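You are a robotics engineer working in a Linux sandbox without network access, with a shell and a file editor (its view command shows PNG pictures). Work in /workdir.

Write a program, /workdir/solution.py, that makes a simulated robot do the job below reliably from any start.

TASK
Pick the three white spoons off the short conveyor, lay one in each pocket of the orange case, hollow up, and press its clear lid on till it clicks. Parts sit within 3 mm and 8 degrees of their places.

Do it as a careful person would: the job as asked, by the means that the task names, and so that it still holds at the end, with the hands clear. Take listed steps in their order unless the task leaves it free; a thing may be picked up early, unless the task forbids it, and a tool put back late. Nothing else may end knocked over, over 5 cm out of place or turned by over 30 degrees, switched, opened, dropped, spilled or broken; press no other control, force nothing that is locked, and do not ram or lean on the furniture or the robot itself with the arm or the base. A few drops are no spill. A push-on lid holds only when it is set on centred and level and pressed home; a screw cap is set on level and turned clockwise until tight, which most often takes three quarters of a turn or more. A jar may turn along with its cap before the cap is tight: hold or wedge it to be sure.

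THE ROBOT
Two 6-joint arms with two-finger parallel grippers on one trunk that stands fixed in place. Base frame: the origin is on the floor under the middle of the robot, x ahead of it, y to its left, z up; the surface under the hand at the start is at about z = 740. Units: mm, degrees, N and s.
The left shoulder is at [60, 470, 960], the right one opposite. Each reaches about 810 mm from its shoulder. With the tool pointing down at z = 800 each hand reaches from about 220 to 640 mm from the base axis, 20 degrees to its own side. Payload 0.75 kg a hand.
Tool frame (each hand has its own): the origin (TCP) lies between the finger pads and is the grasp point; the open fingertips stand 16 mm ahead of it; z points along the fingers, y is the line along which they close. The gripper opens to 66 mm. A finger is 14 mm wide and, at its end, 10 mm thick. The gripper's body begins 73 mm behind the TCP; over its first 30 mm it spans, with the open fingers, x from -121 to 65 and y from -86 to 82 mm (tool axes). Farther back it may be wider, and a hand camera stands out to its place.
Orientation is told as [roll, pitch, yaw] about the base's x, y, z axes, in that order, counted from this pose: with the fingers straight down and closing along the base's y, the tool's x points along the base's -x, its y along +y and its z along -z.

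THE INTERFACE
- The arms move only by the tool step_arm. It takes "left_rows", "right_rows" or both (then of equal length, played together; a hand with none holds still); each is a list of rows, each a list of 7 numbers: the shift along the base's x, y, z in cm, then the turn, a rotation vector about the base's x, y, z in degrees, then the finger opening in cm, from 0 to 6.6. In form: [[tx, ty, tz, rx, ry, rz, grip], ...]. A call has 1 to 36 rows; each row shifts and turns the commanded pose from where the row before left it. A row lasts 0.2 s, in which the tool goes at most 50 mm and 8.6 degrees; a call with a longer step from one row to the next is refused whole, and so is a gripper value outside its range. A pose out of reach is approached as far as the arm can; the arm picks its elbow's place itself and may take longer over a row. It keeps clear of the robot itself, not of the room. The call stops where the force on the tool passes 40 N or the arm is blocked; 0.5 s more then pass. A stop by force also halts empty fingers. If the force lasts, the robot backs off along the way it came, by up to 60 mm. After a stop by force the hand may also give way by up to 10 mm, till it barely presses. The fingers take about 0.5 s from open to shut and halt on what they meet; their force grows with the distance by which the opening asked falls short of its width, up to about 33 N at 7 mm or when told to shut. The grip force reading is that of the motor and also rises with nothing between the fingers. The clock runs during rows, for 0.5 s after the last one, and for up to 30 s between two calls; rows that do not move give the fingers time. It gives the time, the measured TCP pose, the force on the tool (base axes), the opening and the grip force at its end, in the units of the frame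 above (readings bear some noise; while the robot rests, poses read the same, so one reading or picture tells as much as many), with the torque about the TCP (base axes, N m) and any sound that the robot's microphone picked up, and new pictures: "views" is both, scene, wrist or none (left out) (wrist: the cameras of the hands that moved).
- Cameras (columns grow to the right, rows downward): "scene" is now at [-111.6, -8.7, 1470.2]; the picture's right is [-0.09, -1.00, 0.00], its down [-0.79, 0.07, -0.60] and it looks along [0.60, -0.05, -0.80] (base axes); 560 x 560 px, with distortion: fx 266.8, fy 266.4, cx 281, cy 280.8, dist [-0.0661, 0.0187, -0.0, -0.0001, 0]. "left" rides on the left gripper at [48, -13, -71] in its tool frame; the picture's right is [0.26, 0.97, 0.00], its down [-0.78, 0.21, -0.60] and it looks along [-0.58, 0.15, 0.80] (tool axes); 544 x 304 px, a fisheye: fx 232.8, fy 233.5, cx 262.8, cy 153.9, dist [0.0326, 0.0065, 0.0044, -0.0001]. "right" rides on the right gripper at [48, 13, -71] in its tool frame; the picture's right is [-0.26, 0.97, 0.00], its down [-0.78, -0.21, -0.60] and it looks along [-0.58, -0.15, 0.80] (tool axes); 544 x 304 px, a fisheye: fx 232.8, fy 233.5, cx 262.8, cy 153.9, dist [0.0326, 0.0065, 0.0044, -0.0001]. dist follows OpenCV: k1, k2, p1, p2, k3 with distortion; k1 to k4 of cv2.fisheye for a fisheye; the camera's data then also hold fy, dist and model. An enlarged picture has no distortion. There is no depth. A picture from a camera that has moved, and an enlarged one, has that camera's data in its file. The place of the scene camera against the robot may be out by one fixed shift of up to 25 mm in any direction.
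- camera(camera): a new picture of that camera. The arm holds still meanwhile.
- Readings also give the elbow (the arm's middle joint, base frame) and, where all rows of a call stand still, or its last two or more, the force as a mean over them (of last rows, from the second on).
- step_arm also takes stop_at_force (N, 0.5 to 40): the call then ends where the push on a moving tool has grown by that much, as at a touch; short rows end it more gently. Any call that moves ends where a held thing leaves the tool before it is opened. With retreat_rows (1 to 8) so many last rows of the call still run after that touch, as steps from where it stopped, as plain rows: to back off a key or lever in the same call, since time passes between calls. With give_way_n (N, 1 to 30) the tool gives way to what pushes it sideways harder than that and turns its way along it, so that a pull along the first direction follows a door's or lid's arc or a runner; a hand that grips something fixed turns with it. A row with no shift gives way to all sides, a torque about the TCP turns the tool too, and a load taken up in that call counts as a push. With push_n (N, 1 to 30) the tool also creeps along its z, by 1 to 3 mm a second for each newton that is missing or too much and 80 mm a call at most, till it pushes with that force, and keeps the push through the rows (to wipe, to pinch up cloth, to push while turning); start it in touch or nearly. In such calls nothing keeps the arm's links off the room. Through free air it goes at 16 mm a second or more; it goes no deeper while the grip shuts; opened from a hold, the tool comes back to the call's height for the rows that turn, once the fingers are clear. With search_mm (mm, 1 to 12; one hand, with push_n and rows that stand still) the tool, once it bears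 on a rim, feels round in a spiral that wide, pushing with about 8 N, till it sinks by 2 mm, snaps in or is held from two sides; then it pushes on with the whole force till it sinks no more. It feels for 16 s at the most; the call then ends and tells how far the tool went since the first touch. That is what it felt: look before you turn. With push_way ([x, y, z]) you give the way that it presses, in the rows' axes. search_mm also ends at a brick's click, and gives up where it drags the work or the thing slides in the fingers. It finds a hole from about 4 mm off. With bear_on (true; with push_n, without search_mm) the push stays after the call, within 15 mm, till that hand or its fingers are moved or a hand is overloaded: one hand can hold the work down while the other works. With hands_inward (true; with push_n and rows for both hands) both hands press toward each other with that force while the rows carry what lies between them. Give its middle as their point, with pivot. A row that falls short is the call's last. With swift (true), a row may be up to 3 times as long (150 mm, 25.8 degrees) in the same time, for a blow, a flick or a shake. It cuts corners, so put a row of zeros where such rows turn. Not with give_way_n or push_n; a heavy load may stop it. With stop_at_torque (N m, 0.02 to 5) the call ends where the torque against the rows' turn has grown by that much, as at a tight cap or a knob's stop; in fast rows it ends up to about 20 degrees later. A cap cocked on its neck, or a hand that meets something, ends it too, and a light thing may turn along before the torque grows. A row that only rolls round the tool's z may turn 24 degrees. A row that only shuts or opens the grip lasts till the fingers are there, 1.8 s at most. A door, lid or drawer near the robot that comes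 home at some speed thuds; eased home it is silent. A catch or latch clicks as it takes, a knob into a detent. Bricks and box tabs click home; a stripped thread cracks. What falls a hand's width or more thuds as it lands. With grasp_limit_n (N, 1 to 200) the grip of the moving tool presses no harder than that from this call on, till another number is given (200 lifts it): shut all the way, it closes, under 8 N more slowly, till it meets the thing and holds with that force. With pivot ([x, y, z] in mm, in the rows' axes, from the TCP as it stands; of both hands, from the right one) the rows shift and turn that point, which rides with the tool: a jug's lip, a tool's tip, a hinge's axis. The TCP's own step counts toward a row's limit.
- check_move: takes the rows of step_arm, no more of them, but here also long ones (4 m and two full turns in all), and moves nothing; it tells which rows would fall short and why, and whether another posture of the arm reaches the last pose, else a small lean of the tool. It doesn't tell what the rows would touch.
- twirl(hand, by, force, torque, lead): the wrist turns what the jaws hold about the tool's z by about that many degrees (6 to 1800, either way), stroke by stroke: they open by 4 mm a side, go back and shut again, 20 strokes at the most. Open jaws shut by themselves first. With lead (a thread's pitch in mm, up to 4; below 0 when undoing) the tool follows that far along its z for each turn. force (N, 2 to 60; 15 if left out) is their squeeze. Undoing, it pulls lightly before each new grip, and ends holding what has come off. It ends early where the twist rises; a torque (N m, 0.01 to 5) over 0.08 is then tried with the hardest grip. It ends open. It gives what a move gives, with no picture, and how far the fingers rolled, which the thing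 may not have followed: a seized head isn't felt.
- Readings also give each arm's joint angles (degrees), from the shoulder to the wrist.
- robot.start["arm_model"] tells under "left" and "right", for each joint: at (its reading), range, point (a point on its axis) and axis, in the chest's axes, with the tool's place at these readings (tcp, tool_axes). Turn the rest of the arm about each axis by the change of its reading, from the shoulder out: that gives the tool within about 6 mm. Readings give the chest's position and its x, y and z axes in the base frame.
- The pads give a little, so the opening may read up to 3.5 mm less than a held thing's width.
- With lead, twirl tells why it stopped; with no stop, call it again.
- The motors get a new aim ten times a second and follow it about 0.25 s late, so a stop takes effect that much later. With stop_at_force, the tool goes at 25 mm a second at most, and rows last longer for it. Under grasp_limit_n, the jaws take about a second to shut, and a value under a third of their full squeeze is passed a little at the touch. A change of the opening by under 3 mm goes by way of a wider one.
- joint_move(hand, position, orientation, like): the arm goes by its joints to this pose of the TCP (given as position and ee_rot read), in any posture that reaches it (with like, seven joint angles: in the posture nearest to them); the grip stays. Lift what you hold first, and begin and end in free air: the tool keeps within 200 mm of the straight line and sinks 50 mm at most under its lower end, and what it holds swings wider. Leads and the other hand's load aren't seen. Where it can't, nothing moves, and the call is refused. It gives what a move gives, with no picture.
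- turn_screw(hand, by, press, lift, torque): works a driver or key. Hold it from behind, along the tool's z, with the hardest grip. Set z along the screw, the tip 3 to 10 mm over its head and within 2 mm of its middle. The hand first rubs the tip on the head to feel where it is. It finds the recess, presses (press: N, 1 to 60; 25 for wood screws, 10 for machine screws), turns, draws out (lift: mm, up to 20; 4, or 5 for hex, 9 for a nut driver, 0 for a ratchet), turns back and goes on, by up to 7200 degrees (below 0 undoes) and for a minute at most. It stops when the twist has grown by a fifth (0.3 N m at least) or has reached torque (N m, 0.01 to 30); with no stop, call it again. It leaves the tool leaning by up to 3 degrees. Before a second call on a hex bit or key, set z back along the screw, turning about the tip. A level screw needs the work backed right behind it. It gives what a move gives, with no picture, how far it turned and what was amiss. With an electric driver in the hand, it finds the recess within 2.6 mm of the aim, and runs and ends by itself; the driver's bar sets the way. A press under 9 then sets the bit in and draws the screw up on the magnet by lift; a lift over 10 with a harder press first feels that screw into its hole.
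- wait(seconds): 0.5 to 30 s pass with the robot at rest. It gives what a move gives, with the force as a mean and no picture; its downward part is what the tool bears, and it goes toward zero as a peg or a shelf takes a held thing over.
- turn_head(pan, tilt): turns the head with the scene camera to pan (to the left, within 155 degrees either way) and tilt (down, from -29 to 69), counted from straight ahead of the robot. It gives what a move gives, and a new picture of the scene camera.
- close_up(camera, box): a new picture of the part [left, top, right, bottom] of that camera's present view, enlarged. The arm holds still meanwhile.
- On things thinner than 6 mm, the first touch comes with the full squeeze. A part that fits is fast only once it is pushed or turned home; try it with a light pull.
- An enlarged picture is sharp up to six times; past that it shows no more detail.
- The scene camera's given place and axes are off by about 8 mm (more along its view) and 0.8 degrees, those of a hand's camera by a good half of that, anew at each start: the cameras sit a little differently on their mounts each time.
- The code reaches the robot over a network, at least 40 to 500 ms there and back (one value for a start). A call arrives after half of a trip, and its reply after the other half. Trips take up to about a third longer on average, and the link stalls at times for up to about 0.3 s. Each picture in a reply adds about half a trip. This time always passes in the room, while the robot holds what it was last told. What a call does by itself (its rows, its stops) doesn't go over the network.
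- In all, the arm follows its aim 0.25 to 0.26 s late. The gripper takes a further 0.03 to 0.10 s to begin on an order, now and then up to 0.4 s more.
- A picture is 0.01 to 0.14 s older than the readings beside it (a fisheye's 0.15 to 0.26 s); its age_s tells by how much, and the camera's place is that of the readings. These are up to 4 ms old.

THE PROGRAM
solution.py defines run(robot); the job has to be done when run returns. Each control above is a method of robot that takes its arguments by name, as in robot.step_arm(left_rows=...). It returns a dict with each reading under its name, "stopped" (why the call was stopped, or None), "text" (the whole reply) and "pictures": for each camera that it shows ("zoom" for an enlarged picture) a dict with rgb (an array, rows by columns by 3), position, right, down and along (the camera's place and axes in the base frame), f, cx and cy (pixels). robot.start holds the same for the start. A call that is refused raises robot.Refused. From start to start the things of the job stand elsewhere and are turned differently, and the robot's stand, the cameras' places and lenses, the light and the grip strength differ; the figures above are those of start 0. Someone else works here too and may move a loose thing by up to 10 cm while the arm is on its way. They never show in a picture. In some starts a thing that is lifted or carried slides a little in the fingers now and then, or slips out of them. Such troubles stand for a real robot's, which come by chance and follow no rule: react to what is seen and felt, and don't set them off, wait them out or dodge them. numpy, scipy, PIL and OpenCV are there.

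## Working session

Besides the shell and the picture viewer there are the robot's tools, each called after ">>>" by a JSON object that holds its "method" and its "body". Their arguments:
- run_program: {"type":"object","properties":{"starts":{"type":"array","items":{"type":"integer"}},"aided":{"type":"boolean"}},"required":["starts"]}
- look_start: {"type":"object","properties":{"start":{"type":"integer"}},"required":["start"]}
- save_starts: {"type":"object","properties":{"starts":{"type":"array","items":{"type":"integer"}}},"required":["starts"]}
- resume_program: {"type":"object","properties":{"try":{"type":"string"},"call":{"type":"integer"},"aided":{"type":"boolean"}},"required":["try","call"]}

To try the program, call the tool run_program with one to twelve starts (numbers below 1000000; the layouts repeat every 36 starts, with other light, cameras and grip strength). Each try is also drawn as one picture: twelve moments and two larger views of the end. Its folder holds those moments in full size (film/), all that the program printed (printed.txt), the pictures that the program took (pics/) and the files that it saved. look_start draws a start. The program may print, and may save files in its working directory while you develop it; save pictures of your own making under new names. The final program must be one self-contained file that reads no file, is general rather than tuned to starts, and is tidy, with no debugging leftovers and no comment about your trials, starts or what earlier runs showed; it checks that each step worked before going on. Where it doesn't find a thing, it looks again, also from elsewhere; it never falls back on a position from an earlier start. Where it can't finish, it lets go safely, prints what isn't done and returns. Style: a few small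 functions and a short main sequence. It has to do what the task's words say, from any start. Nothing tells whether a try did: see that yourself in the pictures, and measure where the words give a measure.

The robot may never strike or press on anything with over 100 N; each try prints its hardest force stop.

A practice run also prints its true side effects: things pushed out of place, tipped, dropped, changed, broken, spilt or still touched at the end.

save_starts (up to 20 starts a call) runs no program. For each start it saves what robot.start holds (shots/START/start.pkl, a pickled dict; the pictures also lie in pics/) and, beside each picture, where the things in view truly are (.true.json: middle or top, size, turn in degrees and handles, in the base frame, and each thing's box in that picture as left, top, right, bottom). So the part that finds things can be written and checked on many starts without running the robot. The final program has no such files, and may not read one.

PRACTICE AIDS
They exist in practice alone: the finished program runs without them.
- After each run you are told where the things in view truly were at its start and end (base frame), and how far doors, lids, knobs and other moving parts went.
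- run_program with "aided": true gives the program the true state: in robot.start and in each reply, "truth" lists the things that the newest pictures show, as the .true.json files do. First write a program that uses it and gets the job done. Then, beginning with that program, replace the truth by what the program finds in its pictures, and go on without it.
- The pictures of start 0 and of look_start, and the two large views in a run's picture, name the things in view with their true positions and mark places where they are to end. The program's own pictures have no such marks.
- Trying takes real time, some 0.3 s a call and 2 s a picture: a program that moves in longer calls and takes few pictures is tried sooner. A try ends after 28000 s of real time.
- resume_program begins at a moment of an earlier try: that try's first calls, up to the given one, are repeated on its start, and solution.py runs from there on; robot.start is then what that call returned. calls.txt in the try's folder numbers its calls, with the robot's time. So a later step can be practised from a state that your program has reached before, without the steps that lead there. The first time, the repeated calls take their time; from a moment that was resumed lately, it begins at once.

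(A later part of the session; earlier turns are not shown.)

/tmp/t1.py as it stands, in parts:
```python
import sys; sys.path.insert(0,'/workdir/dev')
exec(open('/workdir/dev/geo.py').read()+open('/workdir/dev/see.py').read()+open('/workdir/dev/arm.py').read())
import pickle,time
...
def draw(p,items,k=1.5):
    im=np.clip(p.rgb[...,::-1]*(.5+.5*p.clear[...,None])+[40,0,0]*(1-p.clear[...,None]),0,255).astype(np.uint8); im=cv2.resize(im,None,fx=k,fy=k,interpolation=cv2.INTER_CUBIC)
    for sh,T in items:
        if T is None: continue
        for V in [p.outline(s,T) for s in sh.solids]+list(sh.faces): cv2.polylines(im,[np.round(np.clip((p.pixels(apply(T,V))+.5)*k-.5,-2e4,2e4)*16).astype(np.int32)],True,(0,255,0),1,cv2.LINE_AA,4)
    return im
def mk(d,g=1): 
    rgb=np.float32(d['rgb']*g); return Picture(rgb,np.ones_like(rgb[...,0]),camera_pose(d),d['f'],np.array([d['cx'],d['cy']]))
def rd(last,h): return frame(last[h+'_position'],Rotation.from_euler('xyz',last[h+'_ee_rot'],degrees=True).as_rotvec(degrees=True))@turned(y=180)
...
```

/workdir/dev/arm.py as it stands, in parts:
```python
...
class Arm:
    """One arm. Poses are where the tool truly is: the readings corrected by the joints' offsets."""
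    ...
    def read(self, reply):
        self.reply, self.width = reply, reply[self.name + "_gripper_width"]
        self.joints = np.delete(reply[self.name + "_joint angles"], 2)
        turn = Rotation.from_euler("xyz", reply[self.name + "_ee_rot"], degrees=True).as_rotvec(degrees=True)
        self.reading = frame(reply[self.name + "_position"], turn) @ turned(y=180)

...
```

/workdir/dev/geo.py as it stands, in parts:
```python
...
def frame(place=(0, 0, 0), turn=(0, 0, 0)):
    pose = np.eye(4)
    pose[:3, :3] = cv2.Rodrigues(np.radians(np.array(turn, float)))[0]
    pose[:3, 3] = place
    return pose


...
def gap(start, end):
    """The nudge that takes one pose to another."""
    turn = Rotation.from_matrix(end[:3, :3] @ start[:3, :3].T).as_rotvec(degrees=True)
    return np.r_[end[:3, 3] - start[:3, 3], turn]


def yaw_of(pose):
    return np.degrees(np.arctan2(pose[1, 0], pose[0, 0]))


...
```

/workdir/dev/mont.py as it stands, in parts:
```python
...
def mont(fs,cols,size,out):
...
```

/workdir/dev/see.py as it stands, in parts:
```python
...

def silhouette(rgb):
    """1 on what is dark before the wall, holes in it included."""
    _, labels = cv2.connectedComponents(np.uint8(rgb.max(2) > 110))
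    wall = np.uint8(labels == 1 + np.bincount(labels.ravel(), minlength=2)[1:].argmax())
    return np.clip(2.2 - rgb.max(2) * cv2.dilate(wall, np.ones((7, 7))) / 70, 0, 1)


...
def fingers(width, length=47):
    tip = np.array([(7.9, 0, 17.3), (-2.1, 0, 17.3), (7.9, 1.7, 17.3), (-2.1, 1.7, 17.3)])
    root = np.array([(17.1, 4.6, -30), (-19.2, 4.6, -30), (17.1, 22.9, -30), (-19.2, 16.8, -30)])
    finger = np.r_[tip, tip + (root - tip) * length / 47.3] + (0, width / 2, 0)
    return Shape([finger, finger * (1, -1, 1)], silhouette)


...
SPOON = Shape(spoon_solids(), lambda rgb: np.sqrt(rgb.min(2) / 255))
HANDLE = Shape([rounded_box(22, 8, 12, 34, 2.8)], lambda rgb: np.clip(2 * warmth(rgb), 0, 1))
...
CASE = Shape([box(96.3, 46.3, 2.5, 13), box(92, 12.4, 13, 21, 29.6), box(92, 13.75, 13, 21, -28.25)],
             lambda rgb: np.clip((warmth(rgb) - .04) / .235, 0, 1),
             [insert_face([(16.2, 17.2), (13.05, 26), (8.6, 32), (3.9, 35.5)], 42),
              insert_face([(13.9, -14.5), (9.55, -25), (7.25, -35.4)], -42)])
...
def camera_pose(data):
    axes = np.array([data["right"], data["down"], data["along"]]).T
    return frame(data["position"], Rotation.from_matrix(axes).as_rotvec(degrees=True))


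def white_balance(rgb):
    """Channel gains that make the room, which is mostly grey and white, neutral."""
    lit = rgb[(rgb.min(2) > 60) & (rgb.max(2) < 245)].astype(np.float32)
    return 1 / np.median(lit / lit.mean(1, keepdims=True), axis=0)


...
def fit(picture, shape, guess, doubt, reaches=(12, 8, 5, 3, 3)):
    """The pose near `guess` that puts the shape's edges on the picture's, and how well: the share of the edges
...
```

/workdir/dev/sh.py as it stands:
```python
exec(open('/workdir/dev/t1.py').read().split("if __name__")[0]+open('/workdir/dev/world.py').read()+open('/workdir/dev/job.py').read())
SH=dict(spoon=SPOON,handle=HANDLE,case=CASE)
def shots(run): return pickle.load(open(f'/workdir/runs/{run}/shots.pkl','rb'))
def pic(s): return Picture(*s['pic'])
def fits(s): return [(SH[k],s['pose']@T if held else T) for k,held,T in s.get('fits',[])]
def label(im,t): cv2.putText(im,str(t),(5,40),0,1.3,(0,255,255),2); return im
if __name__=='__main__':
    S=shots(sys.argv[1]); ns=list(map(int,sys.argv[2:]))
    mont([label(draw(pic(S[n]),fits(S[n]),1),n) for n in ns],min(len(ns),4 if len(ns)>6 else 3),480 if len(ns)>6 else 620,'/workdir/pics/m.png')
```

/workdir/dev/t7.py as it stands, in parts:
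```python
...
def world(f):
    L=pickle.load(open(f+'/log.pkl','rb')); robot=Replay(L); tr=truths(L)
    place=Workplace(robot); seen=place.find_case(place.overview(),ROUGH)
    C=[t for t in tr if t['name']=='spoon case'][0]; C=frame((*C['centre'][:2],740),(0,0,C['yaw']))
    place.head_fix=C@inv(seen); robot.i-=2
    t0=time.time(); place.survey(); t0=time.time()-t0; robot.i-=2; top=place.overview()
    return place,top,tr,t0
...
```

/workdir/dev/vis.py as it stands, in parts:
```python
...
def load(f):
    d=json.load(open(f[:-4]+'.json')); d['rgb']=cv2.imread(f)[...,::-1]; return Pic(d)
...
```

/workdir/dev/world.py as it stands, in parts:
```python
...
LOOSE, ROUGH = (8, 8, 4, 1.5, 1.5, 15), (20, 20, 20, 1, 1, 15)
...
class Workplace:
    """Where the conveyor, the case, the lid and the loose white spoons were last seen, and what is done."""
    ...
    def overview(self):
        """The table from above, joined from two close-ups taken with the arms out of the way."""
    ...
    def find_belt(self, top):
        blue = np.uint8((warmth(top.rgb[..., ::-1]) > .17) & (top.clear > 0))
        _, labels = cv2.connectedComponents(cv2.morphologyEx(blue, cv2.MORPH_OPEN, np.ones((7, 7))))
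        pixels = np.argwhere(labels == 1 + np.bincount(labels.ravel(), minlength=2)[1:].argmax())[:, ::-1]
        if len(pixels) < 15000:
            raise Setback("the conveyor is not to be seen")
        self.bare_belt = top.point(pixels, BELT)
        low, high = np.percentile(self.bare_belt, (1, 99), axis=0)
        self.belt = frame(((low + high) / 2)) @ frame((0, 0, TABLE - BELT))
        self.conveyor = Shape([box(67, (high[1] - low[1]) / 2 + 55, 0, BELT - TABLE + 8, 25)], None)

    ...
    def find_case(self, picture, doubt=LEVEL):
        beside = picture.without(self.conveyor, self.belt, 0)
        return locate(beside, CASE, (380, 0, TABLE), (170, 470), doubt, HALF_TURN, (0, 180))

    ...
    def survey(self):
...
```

View /workdir/pics/m.png

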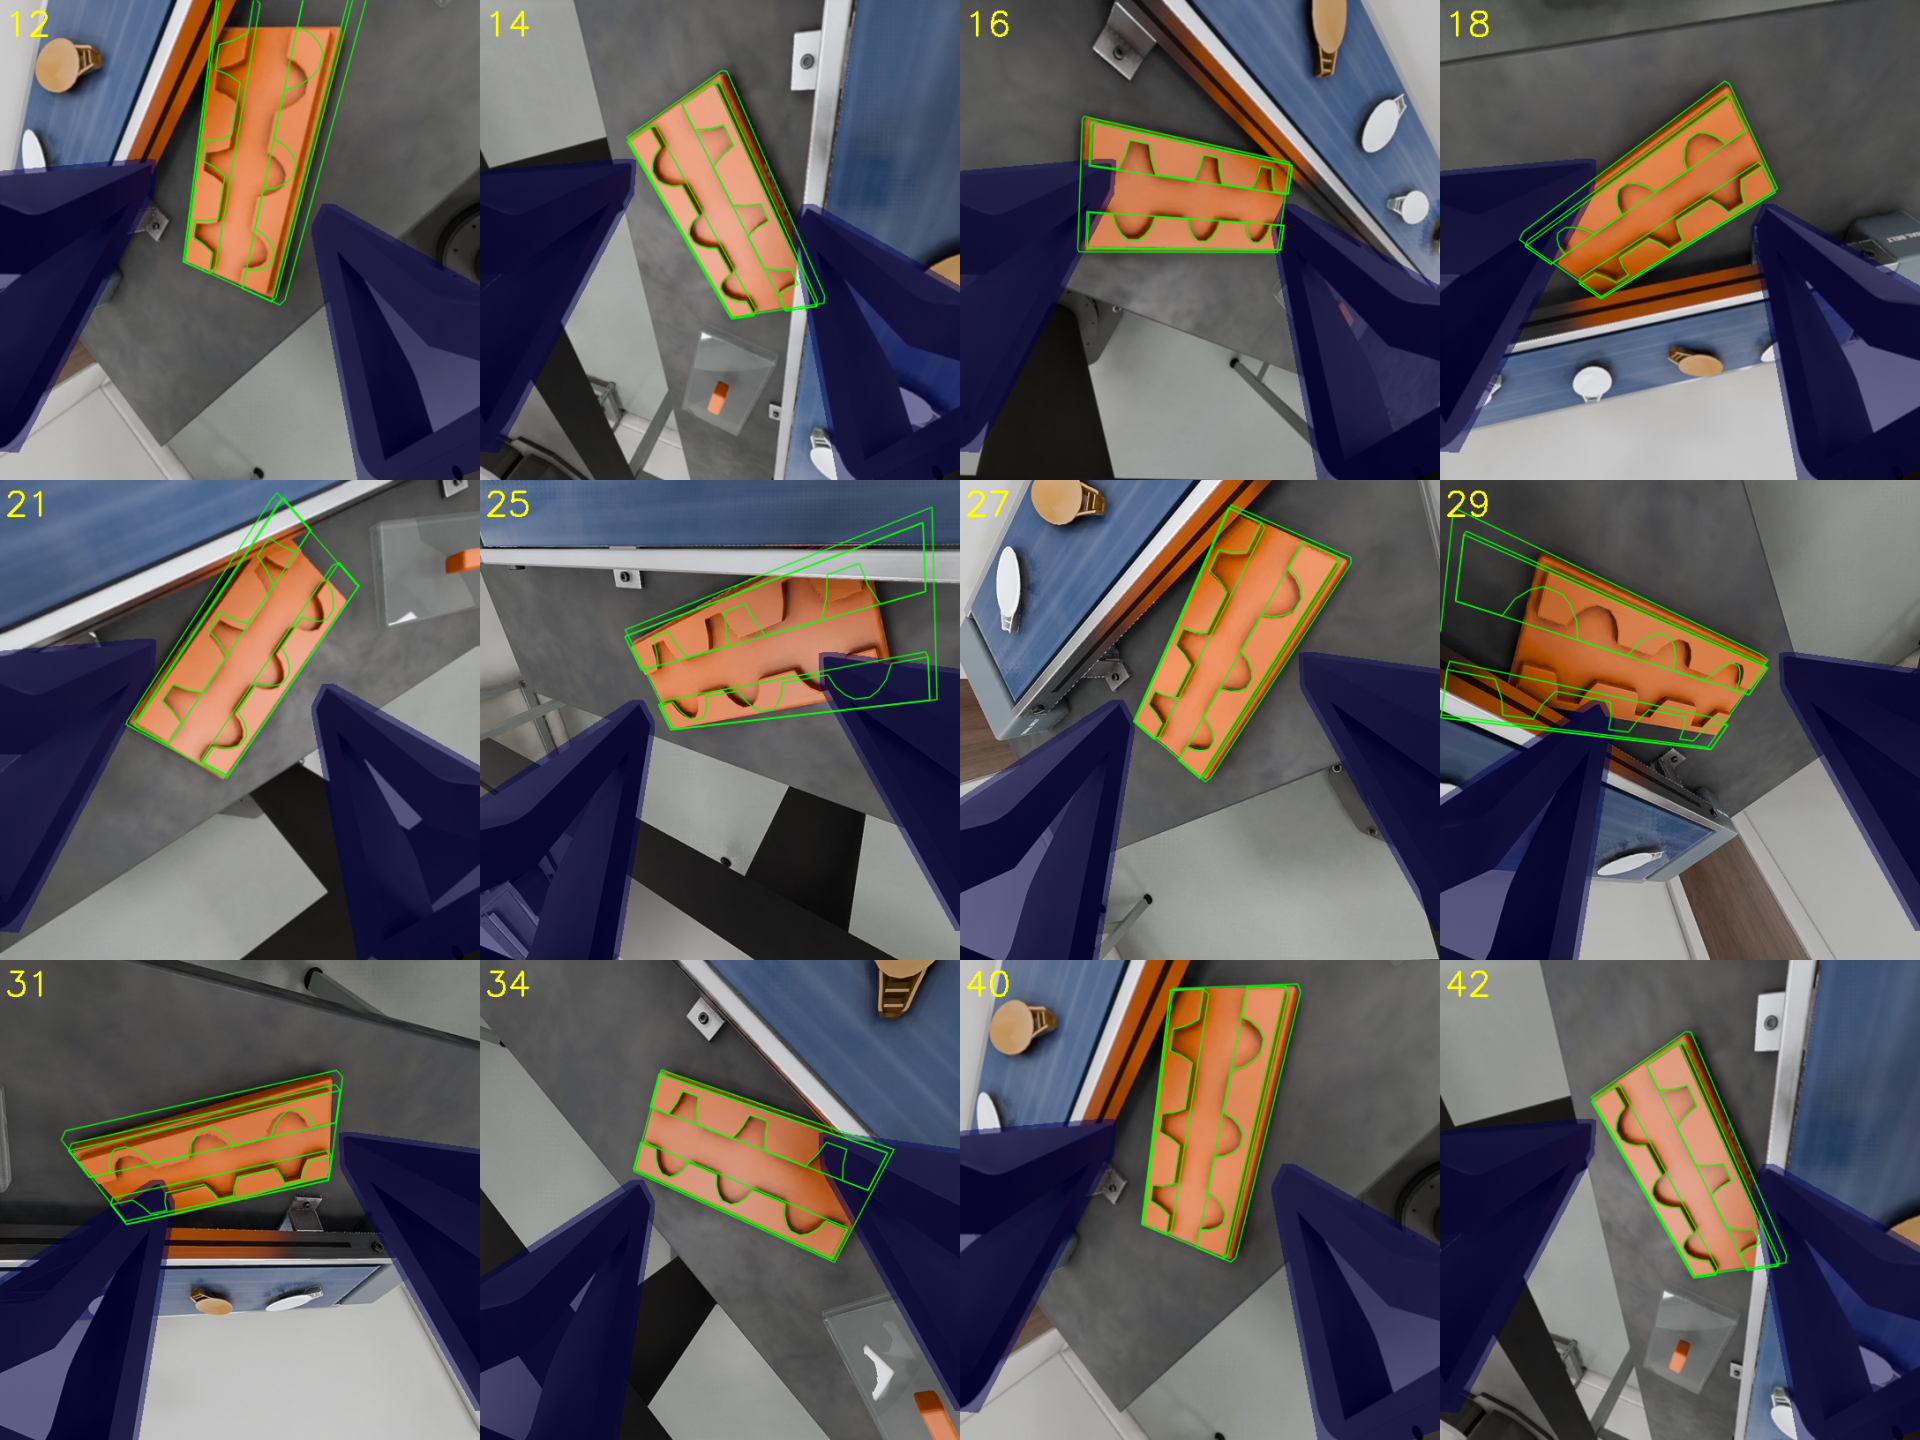

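```bash
cd /workdir && export OMP_NUM_THREADS=1; python3 dev/t16.py 022_start47 70
```

```text
9 True [np.float64(0.5), np.float64(0.78), np.float64(0.09), np.float64(0.23)] [318.66  79.32   0.28 -83.84] [0.19 0.26] cam [-107.   -0. 1475.]
12 True [np.float64(0.89), np.float64(0.07)] [349.98  94.95 -23.29 -82.35] [-1.11  0.37] cam [292.  69. 953.]
14 True [np.float64(0.84), np.float64(0.39)] [346.03 101.13 -16.12 -81.62] [-1.87  2.08] cam [344.  55. 960.]
16 True [np.float64(0.86), np.float64(0.03)] [353.79 101.57 -17.36 -81.7 ] [-1.78  1.14] cam [204.  73. 931.]
18 False [np.float64(0.22), np.float64(0.04)] [337.31  91.05   3.09 -84.79] [-3.84 -2.96] cam [331. 129. 958.]
20 False [np.float64(0.29), np.float64(0.05)] [342.6   99.39   0.32 -83.28] [-2.08 -2.62] cam [336. 109. 956.]
24 True [np.float64(0.82), np.float64(0.31)] [345.74  96.84 -10.8  -78.56] [3.21 4.67] cam [300.  54. 952.]
26 True [np.float64(0.9), np.float64(0.32)] [355.54  94.29  -3.46 -80.17] [3.46 2.98] cam [262.  42. 952.]
28 True [np.float64(0.83), np.float64(0.4)] [353.79  91.55  -8.15 -79.59] [2.22 3.65] cam [199.  77. 927.]
30 True [np.float64(0.85), np.float64(0.27)] [341.57  95.99 -14.07 -78.4 ] [2.64 5.17] cam [257.  26. 951.]
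32 True [np.float64(0.85), np.float64(0.3)] [343.33  94.26 -13.73 -78.54] [2.91 3.56] cam [306.  48. 958.]
[347.51  90.12 -83.51   0.09  -2.46   0.17   1.42   0.35  -2.22  -1.73  -2.08   1.25   4.23   0.04   1.61]
[[ 1.4 -1.3 -5.3 -0.5 -1.5  0.2]
 [-7.7  0.7  1.3 -0.3 -0.5 -0. ]
 [ 0.2 -0.  -1.5 -0.4 -0.4  0.2]
 [ 0.   0.4 -0.6  0.5 -3.  -0.2]
 [ 4.2 -0.8 -0.5 -1.3  0.3 -0. ]
 [-0.2 -2.8 -0.4  1.  -0.3  0.3]
 [-0.   1.1  0.4  1.5 -3.9 -0.2]
 [-1.3  0.9  0.2  1.  -0.5 -0.2]] 3.9891548548231914
35 True [np.float64(0.49), np.float64(0.78), np.float64(0.09), np.float64(0.23)] [318.71  79.32   0.21 -83.85] [0.22 0.28] cam [-107.   -0. 1475.]
the views of the case do not agree [array([-6.39,  0.51, 17.72, -0.2 ,  0.35, -0.92]), array([-3.58, -8.73, 10.7 , -0.2 , -0.13, -1.36])]
37 True [np.float64(0.51), np.float64(0.78), np.float64(0.1), np.float64(0.24)] [318.72  79.33   0.19 -83.84] [0.22 0.28] cam [-107.   -0. 1475.]
40 True [np.float64(0.91), np.float64(0.06)] [349.95  93.67 -22.95 -81.95] [-0.62  0.22] cam [292.  67. 954.]
42 True [np.float64(0.84), np.float64(0.39)] [346.56 100.7  -16.11 -81.78] [-1.73  2.02] cam [345.  56. 959.]
44 True [np.float64(0.85), np.float64(0.3)] [353.73 101.32 -17.89 -81.66] [-1.7  1.1] cam [204.  74. 932.]
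46 False [np.float64(0.28), np.float64(0.04)] [340.58  73.86   3.61 -83.29] [-0.21 -2.86] cam [333. 129. 959.]
48 False [np.float64(0.32), np.float64(0.05)] [342.3   97.42  -0.51 -83.65] [-4.57 -3.36] cam [334. 107. 956.]
52 True [np.float64(0.84), np.float64(0.33)] [344.9   97.89 -10.09 -78.54] [3.29 4.96] cam [296.  53. 947.]
54 True [np.float64(0.89), np.float64(0.32)] [355.66  93.67  -3.6  -80.25] [3.5  3.12] cam [263.  44. 952.]
56 True [np.float64(0.83), np.float64(0.29)] [353.96  91.92  -8.08 -79.31] [2.24 3.75] cam [198.  77. 928.]
58 True [np.float64(0.86), np.float64(0.26)] [341.13  95.05 -14.74 -78.56] [2.6  5.19] cam [258.  25. 951.]
60 True [np.float64(0.85), np.float64(0.28)] [343.65  94.17 -13.74 -78.54] [3.04 4.71] cam [306.  48. 958.]
[346.76  89.12 -83.97   0.33  -2.45   0.23   1.21   0.36  -2.5   -1.8   -2.22   1.41   4.47   0.09   1.98]
[[ 1.5 -1.8 -5.  -1.  -1.8  0.8]
 [-7.4  1.   1.4 -0.2 -0.4 -0.3]
 [ 0.2 -0.  -1.9 -0.2 -0.6  0.1]
 [ 0.4  0.5 -0.3  0.6 -3.  -0.4]
 [ 4.6 -0.9 -0.7 -1.   0.4  0.1]
 [-0.3 -2.8 -0.5  1.1  0.   0.9]
 [-0.6  0.6 -0.   1.7 -3.  -0.6]
 [-1.   1.1  0.4  1.2 -2.1 -0.2]] 3.815323484965495
63 True [np.float64(0.49), np.float64(0.78), np.float64(0.11), np.float64(0.24)] [318.69  79.33   0.22 -83.86] [0.21 0.27] cam [-107.   -0. 1475.]
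the views of the case do not agree [array([-6.39,  0.51, 17.72, -0.2 ,  0.35, -0.92]), array([-3.58, -8.73, 10.7 , -0.2 , -0.13, -1.36])]
65 True [np.float64(0.5), np.float64(0.78), np.float64(0.09), np.float64(0.24)] [318.65  79.32   0.3  -83.85] [0.2  0.26] cam [-107.   -0. 1475.]
68 True [np.float64(0.89), np.float64(0.06)] [349.03  93.82 -23.67 -82.48] [-0.84  0.19] cam [291.  69. 955.]
[{'name': 'spoon case', 'centre': [342.0, 88.0, 750.0], 'size': [192.0, 92.0, 21.0], 'yaw': -84.0, 'tilt': 0, 'foot_top_z': [740.0, 761.0]}]
```

```bash
cd /workdir && cat > dev/t17.py <<'E'
"""finger fits over runs"""
exec(open('/workdir/dev/sh.py').read().split("if __name__=='__main__':\n    S=")[0])
import glob,os
def finger_shots(run):
    f=f'/workdir/runs/{run}/fing.pkl'
    if not os.path.exists(f):
        L=pickle.load(open(f'/workdir/runs/{run}/log.pkl','rb')); o=[]; st=L[0][2]
        for i,(k,kw,r) in enumerate(L[:14]):
            if k=='close_up' and kw['camera']!='scene' and r['pictures']['zoom']['along'][2]>-.45:
                h=kw['camera']; o.append((h,r['pictures']['zoom'],L[i-1][2][h+'_gripper_width'],inv(rd(st,h))@camera_pose(st['pictures'][h])))
        pickle.dump(o,open(f,'wb'))
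    return pickle.load(open(f,'rb'))
if __name__=='__main__':
  out=[]
  for run_ in sys.argv[1:]:
    for h,d,w,M in finger_shots(run_):
        p=mk(d,white_balance(d['rgb']))._replace(pose=M)
        fs=[fit(p,fingers(w),frame(M[:3,2]*k),(6,6,6,.6,.6,.6),(24,16,10,6,3,3)) for k in(-12,0,12)]
        T,sc=max(fs,key=lambda f:f[1]); print(run_,h,w,d['f'],[round(float(f[1]),2) for f in fs],gap(M,inv(T)@M),M[:3,3])
        out.append(label(draw(p,[(fingers(w),T)],1.2),run_[-2:]+h))
  mont(out[:9],3,640,'/workdir/pics/m.png')
E
export OMP_NUM_THREADS=1; python3 dev/t17.py 022_start47 022_start39 022_start38
```

```text
022_start47 left 66.0 314.7 [0.74, 0.49, 0.33] [-6.39  0.51 17.72 -0.2   0.35 -0.92] [ 48.27 -13.89 -70.84]
022_start47 right 65.8 314.7 [0.65, 0.49, 0.26] [-3.58 -8.73 10.7  -0.2  -0.13 -1.36] [ 47.31  13.93 -70.78]
022_start39 left 66.2 314.7 [0.62, 0.62, 0.65] [ 1.38 -1.93  0.64 -0.36  0.48  0.01] [ 49.21 -13.18 -70.46]
022_start39 right 66.2 314.7 [0.71, 0.71, 0.37] [ 0.01 -0.51 10.82  0.15  0.26  0.46] [ 46.89  12.66 -70.91]
022_start38 left 65.9 314.7 [0.66, 0.66, 0.66] [-4.55  0.96  2.38  0.05  0.02  0.12] [ 48.54 -11.48 -70.6 ]
022_start38 right 66.1 314.7 [0.65, 0.65, 0.65] [ 1.37  3.57 -0.96  0.23  0.2  -0.12] [ 48.06  11.28 -70.94]
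```

View /workdir/pics/m.png

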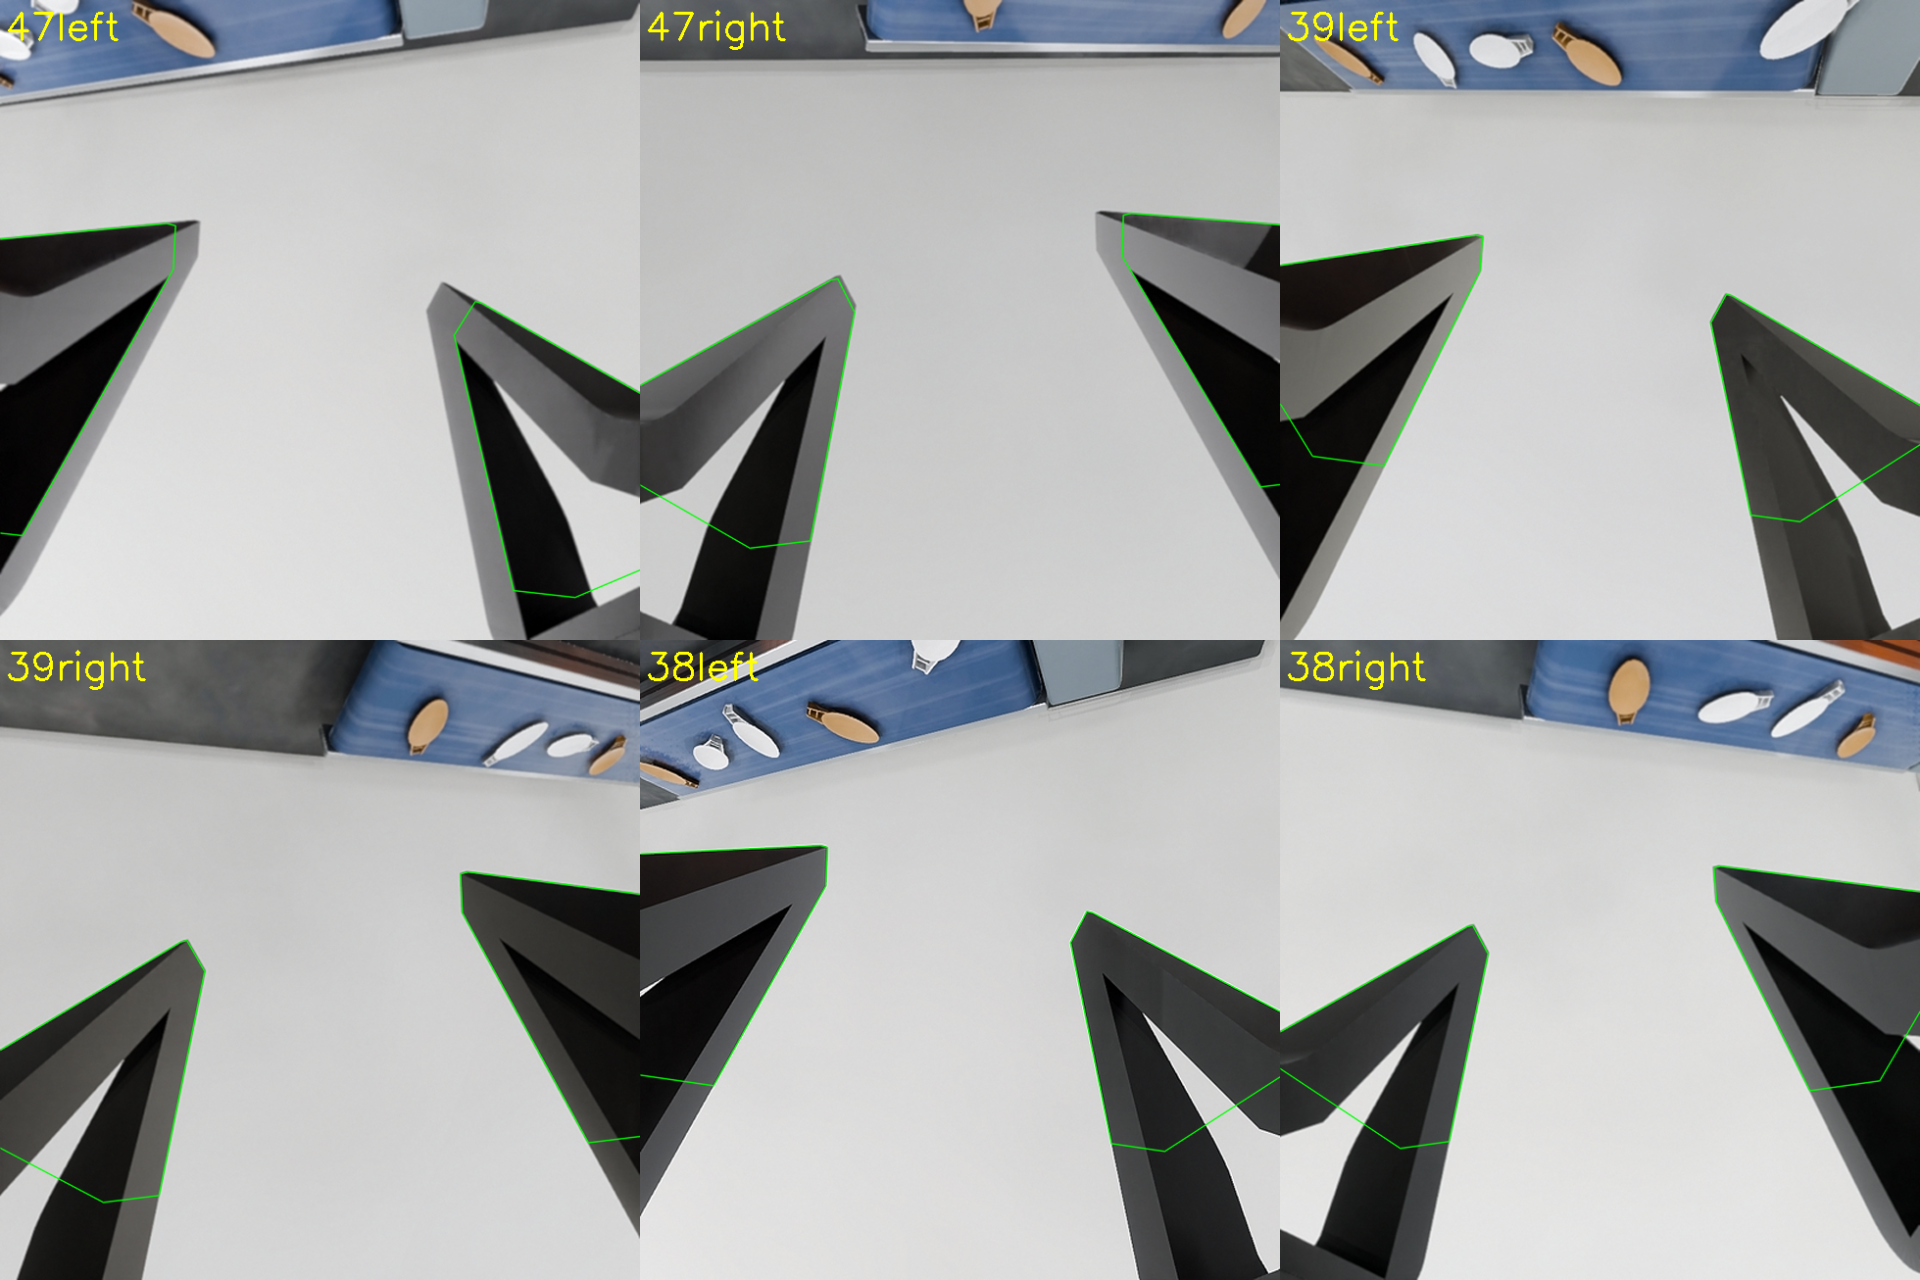

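```bash
cd /workdir && python3 - <<'E'
def sub(f,a,b):
    s=open(f).read(); assert s.count(a)==1,(f,a,s.count(a)); open(f,'w').write(s.replace(a,b))
sub('dev/see.py','''    _, labels = cv2.connectedComponents(np.uint8(rgb.max(2) > 110))
    wall = np.uint8(labels == 1 + np.bincount(labels.ravel(), minlength=2)[1:].argmax())
    return np.clip(2.2 - rgb.max(2) * cv2.dilate(wall, np.ones((7, 7))) / 70, 0, 1)
''','''    grey = cv2.GaussianBlur(rgb.mean(2), (0, 0), 1)
    return np.float32(~largest_patch(grey > .8 * np.percentile(grey, 70)))
''')
sub('dev/see.py','''def silhouette(rgb):
    """1 on what is dark before the wall, holes in it included."""''','''def largest_patch(mask):
    _, labels = cv2.connectedComponents(np.uint8(mask))
    return labels == 1 + np.bincount(labels.ravel(), minlength=2)[1:].argmax()


def silhouette(rgb):
    """1 on all that stands before the pale wall."""''')
sub('dev/world.py','''        _, labels = cv2.connectedComponents(cv2.morphologyEx(blue, cv2.MORPH_OPEN, np.ones((7, 7))))
        pixels = np.argwhere(labels == 1 + np.bincount(labels.ravel(), minlength=2)[1:].argmax())[:, ::-1]
''','''        pixels = np.argwhere(largest_patch(cv2.morphologyEx(blue, cv2.MORPH_OPEN, np.ones((7, 7)))))[:, ::-1]
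''')
s=open('dev/t17.py').read()
s=s.replace("        out.append(label","        T,sc=fit(p,fingers(w)._replace(tint=lambda rgb:-rgb.mean(2)/255),T,(6,6,6,.6,.6,.6),(3,3)); print('      refined',round(sc,2),gap(M,inv(T)@M))\n        out.append(label")
open('dev/t17.py','w').write(s)
E
export OMP_NUM_THREADS=1; python3 dev/t17.py 022_start47 022_start39 022_start38 022_start36 021_start37 019_start9 019_start1
cat > dev/t18.py <<'E'
"""overview pictures of a run: t18.py RUN n..  (n = call of the 2nd close-up)"""
exec(open('/workdir/dev/sh.py').read().split("if __name__=='__main__':\n    S=")[0])
L=pickle.load(open(f'/workdir/runs/{sys.argv[1]}/log.pkl','rb'))
class Replay:
    def __init__(s,L): s.L=L; s.i=0; s.start=L[0][2]
    def __getattr__(s,k):
        def g(**kw):
            s.i+=1; assert s.L[s.i][0]==k,(s.i,k,s.L[s.i][0]); return s.L[s.i][2]
        return g
Arm.park=lambda a:None
R=Replay(L); place=Workplace(R); first=next(i for i,c in enumerate(L) if c[0]=='close_up' and c[1]['camera']=='scene'); R.i=first-1
C=[t for t in L[0][2]['truth'] if t['name']=='spoon case'][0]; C=frame((*C['centre'][:2],740),(0,0,C['yaw']))
place.head_fix=C@inv(place.find_case(place.overview(),ROUGH)); REC=[]; _fit=fit; out=[]
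def fit(p,sh,*a,**k):
    r=_fit(p,sh,*a,**k); REC.append((sh,r)); return r
for n in map(int,sys.argv[2:]):
    R.i=n-2; REC.clear(); place.survey(); R.i=n-2; top=place.overview()
    for sh,(T,sc) in REC:
        if sc>.25 or sh is not SPOON: print(n,'spoon' if sh is SPOON else 'lid' if sh is HANDLE else 'case',T[:3,3].round(1),round(yaw_of(T)),round(sc,2))
    print([(t['name'],t['centre'],t['yaw'],t['tilt']) for t in L[n][2]['truth']+L[n-1][2]['truth'] if 'yaw' in t])
    things=[(CASE,place.case),(HANDLE,place.lid)]+[(SPOON,T) for T in place.spoons]
    out.append(label(np.ascontiguousarray(draw(top,things,2)[400:2000,100:1040]),n))
cv2.imwrite('/workdir/pics/m.png',np.hstack(out))
E
grep -m2 "case False" runs/022_start38/printed.txt runs/022_start39/printed.txt
```

```text
022_start47 left 66.0 314.7 [0.64, 0.64, 0.64] [ 0.13  1.11 -1.46  0.07  0.23 -0.21] [ 48.27 -13.89 -70.84]
      refined 0.67 [ 0.26  0.79 -1.54 -0.    0.32 -0.33]
022_start47 right 65.8 314.7 [0.65, 0.65, 0.65] [-1.11 -4.05  2.35  0.23 -0.29 -0.08] [ 47.31  13.93 -70.78]
      refined 0.68 [-1.05 -3.78  2.08  0.2  -0.2  -0.01]
022_start39 left 66.2 314.7 [0.64, 0.64, 0.64] [ 1.72 -1.8  -0.36 -0.35  0.36  0.11] [ 49.21 -13.18 -70.46]
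      refined 0.67 [ 1.48 -2.11 -0.03 -0.4   0.54  0.01]
022_start39 right 66.2 314.7 [0.69, 0.69, 0.67] [ 0.24 -0.56  9.8   0.11  0.23  0.4 ] [ 46.89  12.66 -70.91]
      refined 0.7 [ 0.06 -0.37 10.54  0.23  0.31  0.5 ]
022_start38 left 65.9 314.7 [0.66, 0.66, 0.66] [-4.42  0.93  1.71  0.04 -0.03  0.13] [ 48.54 -11.48 -70.6 ]
      refined 0.67 [-4.5   0.98  2.38  0.06 -0.02  0.14]
022_start38 right 66.1 314.7 [0.64, 0.64, 0.64] [ 1.74  3.67 -2.36  0.24  0.11 -0.13] [ 48.06  11.28 -70.94]
      refined 0.65 [ 1.5   3.74 -1.49  0.27  0.2  -0.1 ]
022_start36 left 66.1 314.7 [0.63, 0.63, 0.63] [ 0.64  0.07 -6.54  0.03  0.11 -0.2 ] [ 49.04 -12.66 -70.73]
      refined 0.65 [ 0.36 -0.26 -5.53 -0.06  0.2  -0.33]
022_start36 right 66.0 314.7 [0.63, 0.63, 0.63] [ 5.49 -2.62  1.27 -0.23  0.16  0.73] [ 46.84  12.65 -70.76]
      refined 0.64 [ 5.25 -2.3   1.92 -0.09  0.27  0.87]
021_start37 left 66.2 314.7 [0.62, 0.62, 0.62] [ 1.4   4.19 -3.18  0.17  0.49 -0.09] [ 48.15 -11.83 -70.95]
      refined 0.65 [ 1.12  4.14 -2.34  0.17  0.64 -0.13]
021_start37 right 66.2 314.7 [0.66, 0.67, 0.67] [-1.68  4.66  3.26 -0.24  0.15  0.22] [ 48.12  11.68 -70.89]
      refined 0.66 [-1.79  4.73  3.82 -0.23  0.2   0.26]
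019_start9 left 66.1 314.7 [0.69, 0.7, 0.46] [-4.71 -2.56  8.91 -0.03 -0.4   0.31] [ 47.42 -11.93 -70.73]
      refined 0.71 [-4.62 -2.6   9.04  0.02 -0.43  0.28]
019_start9 right 65.9 314.7 [0.65, 0.66, 0.65] [-4.93  3.65 -6.31  0.01 -0.33 -0.1 ] [ 49.56  11.91 -70.53]
      refined 0.67 [-4.9   3.84 -5.91  0.   -0.31 -0.05]
019_start1 left 66.0 314.7 [0.62, 0.62, 0.62] [ 0.78 -0.93 -3.28  0.04  0.17 -0.17] [ 47.32 -13.32 -71.08]
      refined 0.66 [ 0.61 -1.04 -2.43  0.01  0.21 -0.25]
019_start1 right 66.1 314.7 [0.68, 0.69, 0.36] [-1.73 -4.35  7.1  -0.29 -0.11  0.29] [ 48.69  13.69 -71.14]
      refined 0.69 [-1.82 -4.41  7.84 -0.32 -0.11  0.28]
runs/022_start38/printed.txt:survey 224 543.1 case False lid (388.6 138.8 740.0 y99.9 r-0.0 p0.0) [] {0, 1, 2}
runs/022_start38/printed.txt:survey 236 575.2 case False lid (388.6 138.8 740.0 y99.6 r-0.0 p0.0) [] {0, 1, 2}
runs/022_start39/printed.txt:survey 194 380.8 case False lid (392.5 167.1 740.0 y90.0 r-0.0 p0.0) [] {0, 1, 2}
runs/022_start39/printed.txt:survey 206 408.9 case False lid (392.5 167.1 740.0 y90.0 r-0.0 p0.0) [] {0, 1, 2}
```

```bash
cd /workdir && export OMP_NUM_THREADS=1; python3 dev/t18.py 022_start38 172 224
```

```text
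172 case [393.5 132.6 740.2] 102 0.53
172 case [393.3 132.8 740.1] -78 0.67
172 case [452.6  93.2 740. ] 11 0.24
172 case [452.3  93.1 740. ] -169 0.26
172 lid [ 401.4 -106.2  740. ] 90 0.85
172 lid [388.3 218.9 740. ] 11 0.53
172 spoon [382.2 193.5 754. ] 13 0.67
172 spoon [391.5 195.7 754. ] -167 0.37
172 spoon [405.7  77.1 754. ] 12 0.66
172 spoon [415.3  79.2 754. ] -168 0.41
172 spoon [393.4 134.1 754. ] 12 0.67
172 spoon [402.5 136.1 754. ] -169 0.41
[('spoon case', [394.0, 134.0, 750.0], -78.0, 0), ('long spoon', [381.0, 194.0, 758.0], 14.0, 0), ('long spoon', [406.0, 77.0, 758.0], 13.0, 0), ('long spoon', [393.0, 134.0, 758.0], 13.0, 0), ('case lid', [403.0, -107.0, 757.0], -90.0, 0), ('long scorched spoon', [550.0, -200.0, 814.0], -160.0, 0), ('spoon case', [394.0, 134.0, 750.0], -78.0, 0), ('long spoon', [381.0, 194.0, 758.0], 14.0, 0), ('long spoon', [406.0, 77.0, 758.0], 13.0, 0), ('long spoon', [393.0, 134.0, 758.0], 13.0, 0), ('case lid', [403.0, -107.0, 757.0], -90.0, 0), ('long scorched spoon', [550.0, -200.0, 814.0], -160.0, 0)]
224 case [377.3 135.6 739.9] 102 0.23
224 case [377.4 135.5 739.8] -78 0.37
224 case [366.1 187.4 739.9] 102 0.05
224 case [365.7 189.4 739.9] -78 0.07
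224 lid [388.2 138.8 740. ] 99 0.81
224 lid [406.7  55.2 740. ] 21 0.38
[('spoon case', [378.0, 135.0, 750.0], -77.0, 0), ('long spoon', [366.0, 196.0, 758.0], 13.0, 0), ('long spoon', [392.0, 78.0, 758.0], 13.0, 0), ('long spoon', [378.0, 136.0, 758.0], 13.0, 0), ('case lid', [378.0, 135.0, 771.0], -77.0, 0), ('long scorched spoon', [550.0, -200.0, 814.0], -160.0, 0), ('spoon case', [378.0, 135.0, 750.0], -77.0, 0), ('long spoon', [366.0, 196.0, 758.0], 13.0, 0), ('long spoon', [392.0, 78.0, 758.0], 13.0, 0), ('long spoon', [378.0, 136.0, 758.0], 13.0, 0), ('case lid', [378.0, 135.0, 771.0], -77.0, 0), ('long scorched spoon', [550.0, -200.0, 814.0], -160.0, 0)]
```

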